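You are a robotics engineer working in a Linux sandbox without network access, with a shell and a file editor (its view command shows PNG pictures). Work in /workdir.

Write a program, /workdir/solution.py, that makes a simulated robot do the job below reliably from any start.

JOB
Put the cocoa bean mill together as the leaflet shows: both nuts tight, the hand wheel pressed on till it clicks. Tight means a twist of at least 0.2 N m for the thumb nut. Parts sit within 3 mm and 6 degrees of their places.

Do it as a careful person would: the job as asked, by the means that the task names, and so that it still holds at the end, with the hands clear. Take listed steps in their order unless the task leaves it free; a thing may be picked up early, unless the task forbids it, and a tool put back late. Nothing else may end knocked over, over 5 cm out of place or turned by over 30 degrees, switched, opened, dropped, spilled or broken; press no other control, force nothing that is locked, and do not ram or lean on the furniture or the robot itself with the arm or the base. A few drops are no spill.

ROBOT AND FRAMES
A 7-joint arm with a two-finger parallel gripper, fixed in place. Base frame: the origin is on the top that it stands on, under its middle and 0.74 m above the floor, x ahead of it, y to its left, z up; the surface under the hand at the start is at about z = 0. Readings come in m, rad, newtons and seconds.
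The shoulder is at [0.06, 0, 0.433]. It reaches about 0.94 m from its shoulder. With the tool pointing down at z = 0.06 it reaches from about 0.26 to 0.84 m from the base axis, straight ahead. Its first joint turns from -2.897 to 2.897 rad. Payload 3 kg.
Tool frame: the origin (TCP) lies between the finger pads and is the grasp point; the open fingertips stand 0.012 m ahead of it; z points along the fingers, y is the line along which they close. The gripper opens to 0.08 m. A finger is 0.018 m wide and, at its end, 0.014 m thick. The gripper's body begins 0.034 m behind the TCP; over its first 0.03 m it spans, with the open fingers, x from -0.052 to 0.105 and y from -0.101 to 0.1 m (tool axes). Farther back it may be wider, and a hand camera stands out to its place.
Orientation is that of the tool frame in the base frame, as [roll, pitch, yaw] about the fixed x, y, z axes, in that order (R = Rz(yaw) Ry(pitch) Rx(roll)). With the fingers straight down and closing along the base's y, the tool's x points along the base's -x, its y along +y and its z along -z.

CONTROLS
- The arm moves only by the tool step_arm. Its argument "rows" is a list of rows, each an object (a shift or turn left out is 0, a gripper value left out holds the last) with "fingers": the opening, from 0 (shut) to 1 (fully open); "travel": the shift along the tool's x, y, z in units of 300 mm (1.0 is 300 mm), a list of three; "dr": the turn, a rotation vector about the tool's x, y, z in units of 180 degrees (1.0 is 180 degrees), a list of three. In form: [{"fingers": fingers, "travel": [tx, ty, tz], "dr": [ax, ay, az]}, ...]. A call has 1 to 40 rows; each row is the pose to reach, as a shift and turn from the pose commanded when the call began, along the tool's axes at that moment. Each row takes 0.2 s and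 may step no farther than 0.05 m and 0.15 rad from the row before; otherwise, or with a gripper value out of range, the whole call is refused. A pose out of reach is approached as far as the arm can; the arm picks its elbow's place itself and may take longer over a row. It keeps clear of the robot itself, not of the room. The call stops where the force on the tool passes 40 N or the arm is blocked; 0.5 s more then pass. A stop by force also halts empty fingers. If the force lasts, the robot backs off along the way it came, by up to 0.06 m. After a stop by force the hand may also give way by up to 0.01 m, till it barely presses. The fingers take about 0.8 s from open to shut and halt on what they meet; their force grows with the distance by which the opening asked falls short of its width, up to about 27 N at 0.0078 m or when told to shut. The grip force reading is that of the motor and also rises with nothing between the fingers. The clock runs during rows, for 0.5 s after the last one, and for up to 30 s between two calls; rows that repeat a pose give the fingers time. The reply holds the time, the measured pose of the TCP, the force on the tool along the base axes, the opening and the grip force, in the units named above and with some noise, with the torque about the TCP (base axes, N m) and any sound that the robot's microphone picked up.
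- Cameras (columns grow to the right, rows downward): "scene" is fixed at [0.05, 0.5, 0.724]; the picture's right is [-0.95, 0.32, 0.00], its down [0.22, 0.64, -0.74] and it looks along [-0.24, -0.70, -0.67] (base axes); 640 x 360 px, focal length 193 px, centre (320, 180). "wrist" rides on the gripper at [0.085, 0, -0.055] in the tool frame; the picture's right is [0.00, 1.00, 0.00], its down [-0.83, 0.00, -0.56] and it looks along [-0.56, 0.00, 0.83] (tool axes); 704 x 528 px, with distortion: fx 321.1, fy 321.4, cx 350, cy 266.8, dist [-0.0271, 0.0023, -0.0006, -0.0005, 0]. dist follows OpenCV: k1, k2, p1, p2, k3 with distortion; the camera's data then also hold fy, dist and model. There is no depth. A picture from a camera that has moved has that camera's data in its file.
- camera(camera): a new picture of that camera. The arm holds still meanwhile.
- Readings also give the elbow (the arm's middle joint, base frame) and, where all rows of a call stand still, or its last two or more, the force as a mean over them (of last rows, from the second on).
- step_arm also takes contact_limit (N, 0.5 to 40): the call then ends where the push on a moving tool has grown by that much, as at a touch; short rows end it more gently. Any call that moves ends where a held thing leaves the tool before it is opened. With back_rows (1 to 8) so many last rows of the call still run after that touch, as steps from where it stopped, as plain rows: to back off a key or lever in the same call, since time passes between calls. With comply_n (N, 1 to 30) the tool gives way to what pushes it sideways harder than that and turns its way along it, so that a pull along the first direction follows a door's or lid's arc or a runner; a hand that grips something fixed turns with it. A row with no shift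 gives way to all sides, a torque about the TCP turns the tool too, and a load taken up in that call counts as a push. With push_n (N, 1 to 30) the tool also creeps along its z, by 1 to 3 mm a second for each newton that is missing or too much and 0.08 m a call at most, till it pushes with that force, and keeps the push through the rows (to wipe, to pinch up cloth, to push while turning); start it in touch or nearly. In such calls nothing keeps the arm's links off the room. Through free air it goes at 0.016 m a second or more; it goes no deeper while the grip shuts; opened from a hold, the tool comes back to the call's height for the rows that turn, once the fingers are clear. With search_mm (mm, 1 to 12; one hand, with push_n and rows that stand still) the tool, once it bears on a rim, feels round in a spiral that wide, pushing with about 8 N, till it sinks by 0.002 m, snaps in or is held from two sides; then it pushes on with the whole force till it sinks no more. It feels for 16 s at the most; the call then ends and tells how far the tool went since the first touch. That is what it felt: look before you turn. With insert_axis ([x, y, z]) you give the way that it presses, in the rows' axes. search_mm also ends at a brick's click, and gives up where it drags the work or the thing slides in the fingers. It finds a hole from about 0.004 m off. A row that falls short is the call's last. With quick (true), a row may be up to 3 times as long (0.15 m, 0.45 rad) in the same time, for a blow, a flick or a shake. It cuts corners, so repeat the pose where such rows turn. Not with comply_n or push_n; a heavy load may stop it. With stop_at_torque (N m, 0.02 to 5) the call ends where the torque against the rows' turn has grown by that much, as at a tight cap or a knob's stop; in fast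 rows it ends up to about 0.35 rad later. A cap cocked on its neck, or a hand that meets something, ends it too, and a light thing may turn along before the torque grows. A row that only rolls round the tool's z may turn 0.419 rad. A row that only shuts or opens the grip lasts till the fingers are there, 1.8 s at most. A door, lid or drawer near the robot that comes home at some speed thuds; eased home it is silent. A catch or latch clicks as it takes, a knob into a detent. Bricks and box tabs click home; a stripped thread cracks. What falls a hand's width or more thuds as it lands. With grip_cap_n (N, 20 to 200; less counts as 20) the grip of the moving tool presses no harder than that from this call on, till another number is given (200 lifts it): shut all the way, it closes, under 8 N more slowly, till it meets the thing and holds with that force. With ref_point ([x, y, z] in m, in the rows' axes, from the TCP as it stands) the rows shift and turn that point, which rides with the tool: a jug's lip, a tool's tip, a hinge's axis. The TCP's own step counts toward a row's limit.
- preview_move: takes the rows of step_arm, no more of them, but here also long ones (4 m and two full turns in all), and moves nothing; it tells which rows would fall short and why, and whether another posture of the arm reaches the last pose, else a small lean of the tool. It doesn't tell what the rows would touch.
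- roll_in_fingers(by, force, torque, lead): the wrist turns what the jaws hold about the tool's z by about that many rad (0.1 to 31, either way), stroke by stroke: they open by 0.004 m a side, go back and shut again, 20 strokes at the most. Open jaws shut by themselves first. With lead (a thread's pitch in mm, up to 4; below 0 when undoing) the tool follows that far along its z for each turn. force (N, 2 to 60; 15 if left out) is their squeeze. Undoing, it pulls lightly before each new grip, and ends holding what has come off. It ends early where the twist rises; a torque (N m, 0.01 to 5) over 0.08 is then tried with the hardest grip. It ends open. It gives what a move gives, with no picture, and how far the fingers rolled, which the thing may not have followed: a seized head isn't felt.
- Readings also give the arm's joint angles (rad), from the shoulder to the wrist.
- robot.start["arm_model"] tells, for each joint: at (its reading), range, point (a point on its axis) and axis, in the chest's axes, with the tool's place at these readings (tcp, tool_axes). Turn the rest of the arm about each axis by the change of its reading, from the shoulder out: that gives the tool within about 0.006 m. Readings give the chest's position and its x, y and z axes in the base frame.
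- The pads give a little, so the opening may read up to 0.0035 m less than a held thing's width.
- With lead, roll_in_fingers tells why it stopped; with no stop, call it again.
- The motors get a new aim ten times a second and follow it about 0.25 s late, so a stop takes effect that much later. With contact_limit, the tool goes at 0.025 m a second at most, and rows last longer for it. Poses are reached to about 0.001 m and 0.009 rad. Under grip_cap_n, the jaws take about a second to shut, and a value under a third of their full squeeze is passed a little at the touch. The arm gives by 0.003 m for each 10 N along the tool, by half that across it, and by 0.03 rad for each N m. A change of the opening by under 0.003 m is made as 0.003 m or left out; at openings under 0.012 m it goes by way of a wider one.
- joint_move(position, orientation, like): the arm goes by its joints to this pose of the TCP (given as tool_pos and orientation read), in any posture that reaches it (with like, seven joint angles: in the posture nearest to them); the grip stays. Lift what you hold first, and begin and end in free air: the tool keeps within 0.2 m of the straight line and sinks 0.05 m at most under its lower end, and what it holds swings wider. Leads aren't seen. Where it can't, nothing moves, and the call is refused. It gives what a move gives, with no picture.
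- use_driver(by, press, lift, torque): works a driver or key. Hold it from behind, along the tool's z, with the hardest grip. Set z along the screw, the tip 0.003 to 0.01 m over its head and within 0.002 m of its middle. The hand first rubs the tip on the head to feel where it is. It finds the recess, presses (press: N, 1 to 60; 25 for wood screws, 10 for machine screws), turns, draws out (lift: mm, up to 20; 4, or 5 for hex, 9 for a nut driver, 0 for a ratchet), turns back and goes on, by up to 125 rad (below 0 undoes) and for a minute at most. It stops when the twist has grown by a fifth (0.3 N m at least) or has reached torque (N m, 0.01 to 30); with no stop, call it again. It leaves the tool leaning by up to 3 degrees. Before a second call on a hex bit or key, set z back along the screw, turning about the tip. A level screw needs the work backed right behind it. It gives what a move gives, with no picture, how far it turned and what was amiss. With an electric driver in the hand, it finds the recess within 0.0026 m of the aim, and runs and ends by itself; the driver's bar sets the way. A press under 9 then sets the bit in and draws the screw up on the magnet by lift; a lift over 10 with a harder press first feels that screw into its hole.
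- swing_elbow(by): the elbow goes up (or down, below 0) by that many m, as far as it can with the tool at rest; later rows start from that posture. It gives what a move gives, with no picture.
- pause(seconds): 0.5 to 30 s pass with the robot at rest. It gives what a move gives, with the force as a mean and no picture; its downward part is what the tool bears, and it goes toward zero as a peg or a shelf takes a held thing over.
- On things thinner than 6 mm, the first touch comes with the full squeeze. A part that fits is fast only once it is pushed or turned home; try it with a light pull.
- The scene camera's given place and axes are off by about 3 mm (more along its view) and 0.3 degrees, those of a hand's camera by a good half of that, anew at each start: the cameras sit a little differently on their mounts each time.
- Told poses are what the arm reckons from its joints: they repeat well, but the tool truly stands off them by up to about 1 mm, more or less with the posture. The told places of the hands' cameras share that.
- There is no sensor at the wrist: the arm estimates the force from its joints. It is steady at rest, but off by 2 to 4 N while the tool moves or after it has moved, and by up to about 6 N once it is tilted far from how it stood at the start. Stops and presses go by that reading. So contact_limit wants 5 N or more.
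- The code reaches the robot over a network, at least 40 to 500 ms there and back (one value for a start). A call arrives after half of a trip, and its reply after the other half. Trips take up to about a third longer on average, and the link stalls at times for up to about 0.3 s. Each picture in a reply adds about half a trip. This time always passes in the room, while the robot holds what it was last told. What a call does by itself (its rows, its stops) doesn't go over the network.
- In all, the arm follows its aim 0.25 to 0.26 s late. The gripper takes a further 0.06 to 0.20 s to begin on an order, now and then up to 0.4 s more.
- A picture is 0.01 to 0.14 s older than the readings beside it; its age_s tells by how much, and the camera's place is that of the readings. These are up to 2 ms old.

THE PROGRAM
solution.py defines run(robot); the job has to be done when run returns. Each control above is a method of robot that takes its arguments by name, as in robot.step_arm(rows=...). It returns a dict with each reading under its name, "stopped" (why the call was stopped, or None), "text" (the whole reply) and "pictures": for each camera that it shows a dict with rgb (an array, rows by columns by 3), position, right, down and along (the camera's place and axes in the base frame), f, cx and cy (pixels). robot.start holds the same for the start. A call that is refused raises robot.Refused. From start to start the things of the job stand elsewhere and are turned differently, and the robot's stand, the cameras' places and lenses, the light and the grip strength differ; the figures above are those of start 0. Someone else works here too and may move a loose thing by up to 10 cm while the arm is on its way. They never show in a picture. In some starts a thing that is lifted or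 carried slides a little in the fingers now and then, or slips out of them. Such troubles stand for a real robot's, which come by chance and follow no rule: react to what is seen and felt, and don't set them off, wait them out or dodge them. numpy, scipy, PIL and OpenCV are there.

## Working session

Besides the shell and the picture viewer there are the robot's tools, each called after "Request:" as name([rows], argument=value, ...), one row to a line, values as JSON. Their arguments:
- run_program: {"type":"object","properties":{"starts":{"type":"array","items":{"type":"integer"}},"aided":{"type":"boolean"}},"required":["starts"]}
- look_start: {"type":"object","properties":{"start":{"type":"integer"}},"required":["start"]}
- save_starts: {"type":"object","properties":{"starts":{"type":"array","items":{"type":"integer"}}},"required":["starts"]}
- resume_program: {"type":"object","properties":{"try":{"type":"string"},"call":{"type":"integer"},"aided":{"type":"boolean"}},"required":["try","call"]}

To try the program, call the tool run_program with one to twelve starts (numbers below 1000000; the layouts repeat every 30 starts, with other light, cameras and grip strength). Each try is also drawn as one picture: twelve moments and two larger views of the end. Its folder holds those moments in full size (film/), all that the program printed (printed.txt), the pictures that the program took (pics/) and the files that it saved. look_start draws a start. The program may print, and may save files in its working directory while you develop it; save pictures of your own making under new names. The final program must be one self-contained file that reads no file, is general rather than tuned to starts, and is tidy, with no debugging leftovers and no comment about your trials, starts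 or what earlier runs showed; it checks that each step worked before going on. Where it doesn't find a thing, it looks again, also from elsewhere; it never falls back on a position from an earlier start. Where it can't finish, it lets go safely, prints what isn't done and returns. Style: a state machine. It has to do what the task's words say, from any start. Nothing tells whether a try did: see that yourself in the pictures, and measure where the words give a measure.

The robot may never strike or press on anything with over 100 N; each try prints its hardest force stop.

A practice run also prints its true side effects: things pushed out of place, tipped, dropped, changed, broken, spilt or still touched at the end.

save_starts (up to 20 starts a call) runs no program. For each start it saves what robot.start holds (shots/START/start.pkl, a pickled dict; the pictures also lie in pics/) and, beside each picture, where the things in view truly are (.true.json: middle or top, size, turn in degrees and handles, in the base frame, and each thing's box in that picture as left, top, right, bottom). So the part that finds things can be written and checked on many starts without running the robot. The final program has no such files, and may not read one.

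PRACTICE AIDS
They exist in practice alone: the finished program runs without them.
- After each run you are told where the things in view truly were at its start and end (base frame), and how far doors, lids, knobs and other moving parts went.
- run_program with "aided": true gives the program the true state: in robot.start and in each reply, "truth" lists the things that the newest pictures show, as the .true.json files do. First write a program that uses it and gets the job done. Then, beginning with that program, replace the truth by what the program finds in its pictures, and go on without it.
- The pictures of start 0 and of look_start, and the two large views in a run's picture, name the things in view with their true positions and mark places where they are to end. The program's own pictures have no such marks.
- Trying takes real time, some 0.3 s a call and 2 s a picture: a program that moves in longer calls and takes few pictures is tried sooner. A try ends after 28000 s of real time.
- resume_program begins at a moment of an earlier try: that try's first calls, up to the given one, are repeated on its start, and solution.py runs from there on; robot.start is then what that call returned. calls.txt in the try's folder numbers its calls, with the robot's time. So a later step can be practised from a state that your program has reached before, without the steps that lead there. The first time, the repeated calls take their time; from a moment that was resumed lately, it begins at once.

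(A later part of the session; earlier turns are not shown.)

```bash
cd /workdir && cat src/m_job.py
```

```text
# --------------------------------------------------------------------------
# The job, as a state machine: each state does its part and returns the next
# --------------------------------------------------------------------------

class Hunt:
    """The search for a part: points to look at from above, places where it may lie, and those ruled out."""

    def __init__(self, kind, clue, mill):
        grid = apply(mill, list(itertools.product((-0.4, -0.2, 0, 0.2, 0.4), (-0.25, -0.03, 0.17), [0])))
        self.kind, self.leads, self.ruled_out = kind, [], []
        self.vantages = [clue * (1, 1, 0)] + sorted(grid, key=lambda point: np.linalg.norm(point - clue))


class Job:
    MOST_TRIES, MOST_STATES = 14, 900
    SEATED = 0.0025
    OVER_BAR = 0.0035      # how far above its hold on a seated nut the hand stays, so as not to brush the clamp bar
    SEEN = 0.35
    GAZE = turn(X_AXIS, 0.25)
    SWINGS = [np.eye(4)] + [turn((np.cos(side), np.sin(side), 0), tilt)
                            for tilt in (0.25, 0.5, 0.75) for side in np.arange(12) * np.pi / 6]
    SURVEYS = (((-0.3, -0.04), (0, -0.04), (0.3, -0.04)), ((0.35, 0.12), (0.2, -0.22), (-0.2, -0.22), (-0.3, 0.12)))

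    def __init__(self, robot):
        self.arm, self.room, self.steps = Arm(robot), Room(), leaflet_steps()
        self.chooser = Chooser(self.arm, self.room)
        self.first_view = self.arm.view_of(robot.start)
        self.plan = self.hunt = None
        self.reach = None      # the Reach along which the hand has come down
        self.held = None       # the part's pose in the tool's axes
        self.site = None       # the frame's pose as the arm reckons it in its present posture
        self.felt_home = False
        self.trouble = ''

    def run(self):
        state = self.find_mill
        for _ in range(self.MOST_STATES):
            state = self.advance(state)
            if state is None:
                return
        self.advance(self.failed('it takes too many moves', self.give_up))

    def advance(self, state):
        try:
            return state()
        except Slipped:
            return self.lost
        except self.arm.robot.Refused:
            return self.failed('a move was refused', self.back_off if self.held is None else self.set_aside)

    def failed(self, trouble, state, tries=0):
        """Notes what went wrong, counts it as that many more tries at the present step, and goes on with `state`."""
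        self.trouble = trouble
        self.step.tries += tries
        return state

    @property
    def step(self):
        return self.steps[0]

    @property
    def thing(self):
        return None if self.plan is None else self.plan.thing

    # ---- moving ----

    def planner(self, level=SAFE_LEVEL - 0.025):
        """For ways above a level; unless told otherwise, that is above all that may stand on the table."""
        load = None if self.held is None else self.thing.kind.shape.boxes.moved(self.held)
        obstacles = self.room.obstacles([] if self.held is None else [self.thing], level)
        return Planner(self.arm, gripper(self.arm.width, load), obstacles)

    def draw_back(self):
        """Goes back from a working pose to where the Reach is ready."""
        if self.reach is not None:
            lead = unit(self.reach.ready[:3, 3] - self.reach.work[:3, 3])
            left = (self.reach.ready[:3, 3] - self.arm.pose[:3, 3]) @ lead
            if left > MM:
                self.arm.glide(shift(*(left * lead)) @ self.arm.pose, speed=0.05)

    def retreat(self):
        """Goes back the way it came, or else straight up, till the hand and its load are above all on the table."""
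        arm = self.arm
        if self.reach is not None:
            self.draw_back()
            arm.glide(transform(self.reach.above[:3, 3], arm.pose[:3, :3]), speed=0.12)
            self.reach = None
        missing = SAFE_LEVEL - self.planner().body.lowest(arm.pose[None])[0]
        if missing > 0.01:
            arm.creep(shift(z=missing) @ arm.pose)

    def let_go(self, slack):
        self.thing.pose, self.held = self.arm.pose @ self.held, None
        self.arm.grip(self.plan.width + 2 * slack)

    # ---- looking ----

    def look_at(self, target, distance, side=None):
        """A picture of a point from above, or at a slant from a side (rad) with a free view; or None."""
        outs = np.array(self.SWINGS)[:, :3, 2]
        costs = 3 * np.arccos(outs[:, 2])
        if side is not None:
            costs = 3 * np.arccos(np.clip(outs @ unit((np.cos(side), np.sin(side), 1.6)), -1, 1))
            costs += 6 * self.room.hides(target, target + distance * outs)
        rolls = np.arange(12) * np.pi / 6
        goals = [shift(*target) @ swing @ flat_pose(0, 0, yaw_of(self.room.mill) + roll, distance) @ turn(X_AXIS, np.pi)
                 @ inverse(self.arm.camera @ self.GAZE) for swing in self.SWINGS for roll in rolls]
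        costs = (costs[:, None] + (1.5 if side is None else 0) * np.abs(np.sin(rolls))).ravel()
        return self.arm.steady_look() if self.planner().visit(goals, costs) else None

    def see_mill(self, view):
        """Measures the frame's place anew."""
        others = [(t.kind.shape, t.pose) for t in self.room.fitted + self.room.loose]
        fit = fit_shape(FRAME, self.site, [view], (0.001, 0.001, 0.0006, 0.002, 0.002, 0.003), (5, 3, 2, 1.5), others)
        if fit.score > 0.25:
            self.site = fit.pose

    def see_held(self, view):
        """Measures how the part sits in the fingers; tells whether it was made out."""
        tool, kind = self.arm.pose, self.thing.kind
        pitches = [0] if kind.axis is X_AXIS else span(-0.3, 0.3, 0.03)
        ranges = span(-0.011, 0.011, MM), [0], span(-0.006, 0.01, MM), [0], pitches, [0]
        fit = search_shape(kind.shape, tool @ self.held, view, ranges, (0.002, 0.0005, 0.002, 0.01, 0.012, 0.01),
                           self.room.mill_solids(), tool)
        if fit.score > self.SEEN:
            self.held = inverse(tool) @ kind.nearest_twin(fit.pose, tool @ self.held)
        self.thing.pose = tool @ self.held
        return fit.score > self.SEEN

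    def see_thing(self, view):
        """Brings the place of the thing to be taken up to date; tells whether, for all that shows, it is there."""
        thing = self.thing
        ranges = span(-0.004, 0.004, MM), span(-0.004, 0.004, MM), [0], [0], [0], span(-0.06, 0.06, 0.03)
        fit = search_shape(thing.kind.shape, thing.pose, view, ranges, (0.002, 0.002, 0, 0, 0, 0.03),
                           self.room.solids(thing))
        if fit.score > self.SEEN and fit.samples > 30:
            pose = thing.kind.nearest_twin(fit.pose, thing.pose)
            self.reach.move(pose @ inverse(thing.pose))
            thing.pose = pose
        return fit.score > self.SEEN or fit.samples <= 30

    def see_on_mill(self, view, felt=False):
        """How far out from its seat the part is, or None if it is not on its way in at all.

        Less has to show of a part that was `felt` to go home.
        """
        step, thing, others = self.step, self.thing, self.room.mill_solids()
        self.see_mill(view)
        seat = step.kind.nearest_twin(self.site @ step.seat, thing.pose)
        ranges = [way * span(0, step.entry, MM) if way else [0] for way in step.way]
        ranges += [[0], [0], span(-0.3, 0.3, 0.05) if step.kind in (BLOCKS, BARS) else [0]]
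        spread = np.r_[0.0007 + 0.002 * np.abs(step.way), 0.02, 0.02, 0.03]
        fit = search_shape(step.kind.shape, seat, view, ranges, spread, others,
                           transform(seat[:3, 3], self.site[:3, :3]), favour=0.2 if felt else 0.04)
        if fit.score + colour_match(step.kind.shape, fit.pose, view, others) < (0.7 if felt else 1.0):
            return None
        thing.pose = fit.pose
        return (fit.pose[:3, 3] - seat[:3, 3]) @ self.way

    def is_home(self, out):
        return out is not None and out < self.SEATED and (self.step.kind is not WHEELS or 'snap' in self.arm.heard)

    def see_from_outside(self, felt=False):
        """Tells whether the part is in its seat, by pictures from the side from which it goes in, or the front."""
        step, mill = self.step, self.room.mill
        target = apply(mill @ shift(*(0.05 * step.way)) @ step.seat, step.kind.shape.centre)
        for side in (0.6, -0.6):
            view = self.look_at(target, 0.2, yaw_of(mill) + side - (0 if step.way is X_AXIS else np.pi / 2))
            self.site = mill
            if view is not None and self.is_home(self.see_on_mill(view, felt)):
                return True
        return False

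    # ---- getting to know the table ----

    def find_mill(self):
        """Looks for the frame in the first picture and then all round, and makes sure of it from above."""
        home = shift(z=max(0.0, 0.36 - self.arm.pose[2, 3])) @ self.arm.pose
        for yaw in (None, 0.5, -0.5, 1.0, 0.0, 0.25, -0.25, 0.75, -0.75) if self.step.tries < self.MOST_TRIES else ():
            if yaw is None or self.planner().visit([home @ turn(Z_AXIS, yaw * np.pi)], np.zeros(1)):
                guesses = Finder([self.first_view if yaw is None else self.arm.look()]).upright(MILLS, [], least=0.58)
                if guesses:
                    self.room.mill = guesses[0]
                    view = self.look_at(guesses[0][:3, 3], 0.5)
                    found = [] if view is None else Finder([view]).upright(MILLS, [])
                    if found:
                        self.room.mill, self.first_view = found[0], view
                        return self.find_leaflet
        return self.failed('the frame was not found', self.give_up)

    def find_leaflet(self):
        """The leaflet stands behind the mill, and so tells its front."""
        room = self.room
        for y in (None, 0.15, -0.15):
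            view = self.first_view if y is None else self.look_at(apply(room.mill, (0, y, 0)), 0.55)
            room.leaflet = None if view is None else Finder([view]).leaflet(room.mill)
            if room.leaflet is not None:
                if apply(inverse(room.mill), room.leaflet[:3, 3])[1] < 0:
                    room.mill = room.mill @ turn(Z_AXIS, np.pi)
                return self.calibrate
        return self.failed('the leaflet was not found', self.find_mill, 5)

    def calibrate(self):
        """Learns the camera's place on the hand, and the frame's on the table, from pictures all round the frame."""
        arm, room, views = self.arm, self.room, [self.first_view]
        for yaw in np.radians([45, 135, 225, 315]):
            goals = [room.mill @ turn(Z_AXIS, yaw + aside) @ shift(out, 0, height) @ turn(X_AXIS, np.pi)
                     for aside in (0, -0.4, 0.4) for out, height in ((0.06, 0.16), (0.02, 0.16), (0.04, 0.21))]
            if self.planner().visit(goals, 0.3 * np.arange(len(goals))):
                views.append(arm.steady_look())
        fit = fit_shape(FRAME, room.mill, views, (0.01, 0.01, 0, 0, 0, 0.05), (14, 10, 7, 5, 3, 2, 2, 1.5, 1.5),
                        mount=arm.mount)
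        if len(views) < 3 or fit.score < self.SEEN:
            room.leaflet = None
            return self.failed('the frame could not be measured', self.find_mill, 5)
        room.mill, arm.mount = fit.pose, fit.mount
        return self.survey

    def lacking(self, kind):
        """How many things of a kind are still to be found."""
        return (1 if kind is RESTS else sum(step.kind is kind for step in self.steps)) - len(self.room.of_kind(kind))

    def survey(self):
        """Finds what stands on the table, in pictures from high above."""
        room, kinds = self.room, (RESTS, DRIVE, IDLE, HOPPERS, PANS, WHEELS, BLOCKS, BARS, NUTS)
        for spots in self.SURVEYS:
            if any(map(self.lacking, kinds)):
                finder = Finder(self.look_at(apply(room.mill, (x, y, 0)), 0.48) for x, y in spots)
                room.bare = np.vstack([room.bare, finder.bare_table(room.mill)])
                for kind in filter(self.lacking, kinds):
                    rests = room.of_kind(RESTS) if kind in (DRIVE, IDLE) else []
                    poses = finder.on_rest(kind, rests[0].pose, room.solids()) if rests else []
                    poses = poses or finder.upright(kind, room.solids(), self.lacking(kind))
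                    room.loose += [Thing(kind, pose) for pose in poses]
        return self.choose

    def mislay(self):
        """Forgets the part's place, unless it is in its seat after all. A roller may be on its rest, wherever that is."""
        room, thing = self.room, self.thing
        self.retreat()
        if self.site is not None and self.step.kind is not NUTS and self.see_from_outside():
            return self.next_step
        room.loose.remove(thing)
        self.hunt = Hunt(thing.kind, thing.middle, room.mill)
        if thing.kind in (DRIVE, IDLE):
            room.loose = [t for t in room.loose if t.kind not in (RESTS, DRIVE, IDLE)]
            return self.survey
        return self.search

    def search(self):
        """Looks from one place after another till something shows that may be the part."""
        hunt = self.hunt
        while hunt.vantages and not hunt.leads:
            leads = Finder([self.look_at(hunt.vantages.pop(0), 0.4)]).leads(hunt.kind, self.room.solids())
            hunt.leads = [a for a in leads if all(np.linalg.norm(a - b) > 0.025 for b in hunt.ruled_out)][:2]
        return self.inspect if hunt.leads else self.failed('a %s was not found' % hunt.kind.name, self.choose, 5)

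    def inspect(self):
        """Looks closely from three sides at what may be the part, to tell whether it is and how it lies."""
        hunt = self.hunt
        point = hunt.leads.pop(0)
        first = np.arctan2(point[1], point[0])
        finder = Finder(self.look_at(point, 0.24, first + side) for side in np.radians([-120, 0, 120]))
        pose = finder.identify(hunt.kind, point, self.room.solids())
        if pose is None:
            hunt.ruled_out.append(point)
            return self.search
        self.room.loose.append(Thing(hunt.kind, pose))
        return self.choose

    # ---- taking a part ----

    def choose(self):
        """Plans the next move: the part to its seat, else to a better place, else another out of its way."""
        if not self.steps:
            return self.finish
        step, chooser, self.site = self.step, self.chooser, None
        step.tries += 1
        if step.tries > self.MOST_TRIES:
            return self.give_up
        self.plan = chooser.direct(step) or chooser.detour(step) or chooser.clearing(step)
        if self.plan is not None:
            return self.approach
        chooser.spoilt.clear()
        things = self.room.of_kind(step.kind)
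        self.room.loose = [thing for thing in self.room.loose if thing not in things[:1]]
        self.hunt = Hunt(step.kind, things[0].middle if things else self.room.mill[:3, 3], self.room.mill)
        return self.failed('the hand cannot get at the part or its seat', self.search, 3) if things else self.search

    def approach(self):
        """Goes above the part and then close to it, looking each time where it is now."""
        arm, take = self.arm, self.plan.take
        arm.grip(self.plan.opening)
        if not self.planner().travel(take.above_posture):
            return self.failed('there is no way to the part', self.back_off)
        self.reach = take
        if not self.see_thing(arm.steady_look()):
            return self.failed('the part is not where it was', self.mislay)
        if not arm.creep(take.ready):
            return self.failed('the hand met something', self.back_off)
        if not self.see_thing(arm.steady_look()):
            return self.failed('the part is not where it was', self.mislay)
        return self.pick

    def back_off(self):
        """Gives up a grasp, and looks at the part afresh."""
        if self.thing not in self.room.loose:
            self.retreat()
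            return self.choose
        self.chooser.spoilt.append(self.plan.take.work)
        return self.mislay

    def pick(self):
        arm, plan, work = self.arm, self.plan, self.plan.take.work
        arm.creep(blend(work, plan.take.ready, 0.65), work, speed=arm.GENTLE, limit=8)
        if gap(arm.pose, work)[0] > 0.0025:
            return self.failed('the fingers met something', self.back_off)
        if not arm.take_hold(plan.width):
            arm.grip(plan.opening)
            return self.failed('the fingers missed the part', self.back_off)
        self.held = inverse(arm.pose) @ work @ plan.held
        self.held[1, 3] = plan.held[1, 3]
        return self.carry

    def carry(self):
        """Brings the part to where it is to be put: close over the table if there is such a way, else high up."""
        put = self.plan.put
        self.draw_back()
        planner = self.planner(level=0.0)
        goal = planner.raised(put.ready_posture, 0.025)
        if not any(planner.ways(goal, detours=0)):
            self.retreat()
            planner, goal = self.planner(), put.above_posture
        self.reach = None
        if planner.travel(goal):
            self.reach = put
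            if self.arm.creep(put.ready):
                self.site = self.room.mill if self.plan.to_mill else None
                return getattr(self, self.step.aiming) if self.plan.to_mill else self.set_down
        self.chooser.spoilt.append(put.work)
        return self.failed('the way is blocked', self.set_aside)

    def lost(self):
        """The part has left the fingers; at the mill, it may have fallen toward its seat."""
        self.felt_home = False
        self.let_go(RELEASE_SLACK)
        at_mill = self.site is not None and self.step.kind is not PANS
        return self.failed('the part slipped from the fingers', self.check if at_mill else self.mislay)

    def set_aside(self):
        """Finds a place for a part that can't go where it was meant to: a free one, else its old one, else here."""
        plan, self.site = self.plan, None
        self.retreat()
        if plan.put is plan.take:
            return self.set_down
        plan.put = (self.chooser.parking(plan.thing, self.held, plan.width) if plan.to_mill else None) or plan.take
        plan.to_mill = False
        return self.carry

    def set_down(self):
        """Lowers the part till it or the hand is at the table. Unless it then lies as it is held, it is looked at."""
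        arm, thing = self.arm, self.thing
        seen = self.see_held(arm.steady_look())
        goal = arm.pose if self.reach is None else self.reach.work
        room = min(apply(goal @ self.held, thing.kind.tips)[:, 2].min() + MM,
                   gripper(self.plan.width + 2 * PARKING_SLACK).lowest(goal[None])[0] - MM)
        arm.creep(shift(z=-room) @ goal, speed=arm.GENTLE, limit=6)
        self.let_go(PARKING_SLACK)
        self.retreat()
        drop, fall = gap(thing.pose, thing.kind.at_rest(thing.pose))
        thing.pose = thing.kind.at_rest(thing.pose)
        return self.choose if seen and drop < 0.008 and fall < 0.3 else self.mislay

    # ---- putting it on the mill ----

    @property
    def way(self):
        return self.site[:3, :3] @ self.step.way

    def aim(self, out):
        """The tool's pose that has the part that far out from its seat."""
        seat = self.step.kind.nearest_twin(self.site @ self.step.aim, self.arm.pose @ self.held)
        return shift(*(out * self.way)) @ seat @ inverse(self.held)

    def depth_left(self):
        return ((self.arm.pose @ self.held)[:3, 3] - (self.site @ self.step.seat)[:3, 3]) @ self.way

    def line_up(self):
        """Closes in on the mill in two stages, each with a picture that shows both the part and the frame."""
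        self.arm.heard = ''
        for out in (0.012, 0.003):
            self.arm.creep(self.aim(self.step.entry + out))
            view = self.arm.steady_look()
            if not self.see_held(view):
                return self.failed('the part is not made out in the fingers', self.set_aside)
            self.see_mill(view)
        return self.insert

    def level(self):
        """The fingers hide the pan from the camera. So it is set down before the mill and taken anew, as planned."""
        arm, plan = self.arm, self.plan
        self.held = plan.held
        ready = self.aim(self.step.entry + 0.012)
        down = shift(z=-self.step.aim[2, 3]) @ ready
        arm.creep(ready, down, speed=arm.GENTLE, limit=6)
        arm.grip(plan.width + 2 * RELEASE_SLACK)
        arm.creep(down, speed=arm.GENTLE)
        if not arm.take_hold(plan.width):
            return self.lost
        arm.creep(ready, speed=arm.GENTLE)
        return self.insert

    def insert(self):
        arm, step = self.arm, self.step
        arm.creep(self.aim(step.entry + MM), self.aim(step.short - 0.0015), speed=arm.GENTLE)
        if self.depth_left() > step.short + self.SEATED and step.way is Z_AXIS:
            arm.press(-self.way, 10, 3)
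        if self.depth_left() > step.short + step.slack:
            return self.failed('the part does not go in', self.back_out)
        return getattr(self, step.securing)

    def back_out(self):
        self.draw_back()
        self.plan.setbacks += 1
        return getattr(self, self.step.aiming) if self.plan.setbacks < 3 else self.set_aside

    def release(self):
        self.felt_home = self.depth_left() < self.SEATED
        self.let_go(RELEASE_SLACK)
        return self.check

    def check(self):
        """Looks whether the part, now free of the fingers, sits in its place."""
        out = self.see_on_mill(self.arm.steady_look(), self.felt_home)
        if out is None:
            return self.failed('the part is not on the mill', self.mislay)
        return self.next_step if self.is_home(out) else self.failed('the part does not sit right', self.grip_anew)

    def grip_anew(self):
        """Takes hold again of a part that is only part of the way in."""
        arm, plan = self.arm, self.plan
        pose = plan.thing.kind.nearest_twin(plan.thing.pose, arm.pose @ plan.held)
        arm.creep(pose @ inverse(plan.held), speed=arm.GENTLE, limit=8)
        self.held = plan.held
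        if arm.take_hold(plan.width):
            return self.back_out
        self.let_go(RELEASE_SLACK)
        return self.failed('the fingers missed the part', self.mislay)

    def tighten(self):
        """Centres the hand on the stud and runs the nut down. One that binds too high is undone a little first."""
        arm, plan = self.arm, self.plan
        self.let_go(PARKING_SLACK)
        self.held = plan.held
        arm.creep(self.aim(self.step.short), speed=arm.GENTLE)
        if not arm.take_hold(plan.width):
            return self.lost
        for _ in range(9):
            if arm.screw(31, THREAD_PITCH, NUT_TORQUE):
                if self.is_home(self.see_on_mill(arm.steady_look(), felt=True)):
                    return self.next_step
                arm.screw(-12, THREAD_PITCH, 2 * NUT_TORQUE)
            if self.depth_left() < self.OVER_BAR:
                arm.creep(self.aim(self.OVER_BAR))
        self.let_go(PARKING_SLACK)
        return self.failed('the nut does not come tight', self.give_up)

    def press_on(self):
        if 'snap' not in self.arm.heard:
            self.arm.press(-self.way, 30, 3)
        return self.release if 'snap' in self.arm.heard else self.failed('the wheel does not click', self.back_out)

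    def leave_halfway(self):
        self.let_go(RELEASE_SLACK)
        self.retreat()
        return self.push_home

    def push_home(self):
        """The hand has no room to take the pan all the way in, so the shut fingers push it."""
        arm = self.arm
        arm.grip(0.0)
        for limit in (8, 12, 16):
            push = self.chooser.pushing(self.step, self.thing)
            if push is not None and self.planner().travel(push.above_posture):
                self.reach = push
                if arm.creep(push.ready):
                    arm.creep(push.work, speed=arm.GENTLE, limit=limit)
                left = gap(arm.pose, push.work)[0]
                self.retreat()
                if left < self.SEATED:
                    return self.next_step if self.see_from_outside(felt=True) else self.mislay
        return self.failed('the pan does not go home', self.give_up)

    def next_step(self):
        step, thing, self.held = self.steps.pop(0), self.thing, None
        thing.pose = step.kind.nearest_twin(self.room.mill @ step.seat, thing.pose)
        self.room.loose.remove(thing)
        self.room.fitted.append(thing)
        self.chooser.spoilt.clear()
        self.retreat()
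        return self.choose

    # ---- the end ----

    def finish(self):
        print('The mill is put together.')

    def give_up(self):
        print('Not done: %s (%s).' % (', '.join(step.name for step in self.steps), self.trouble))
        if self.held is not None:
            self.set_down()
        self.retreat()


def run(robot):
    Job(robot).run()
```

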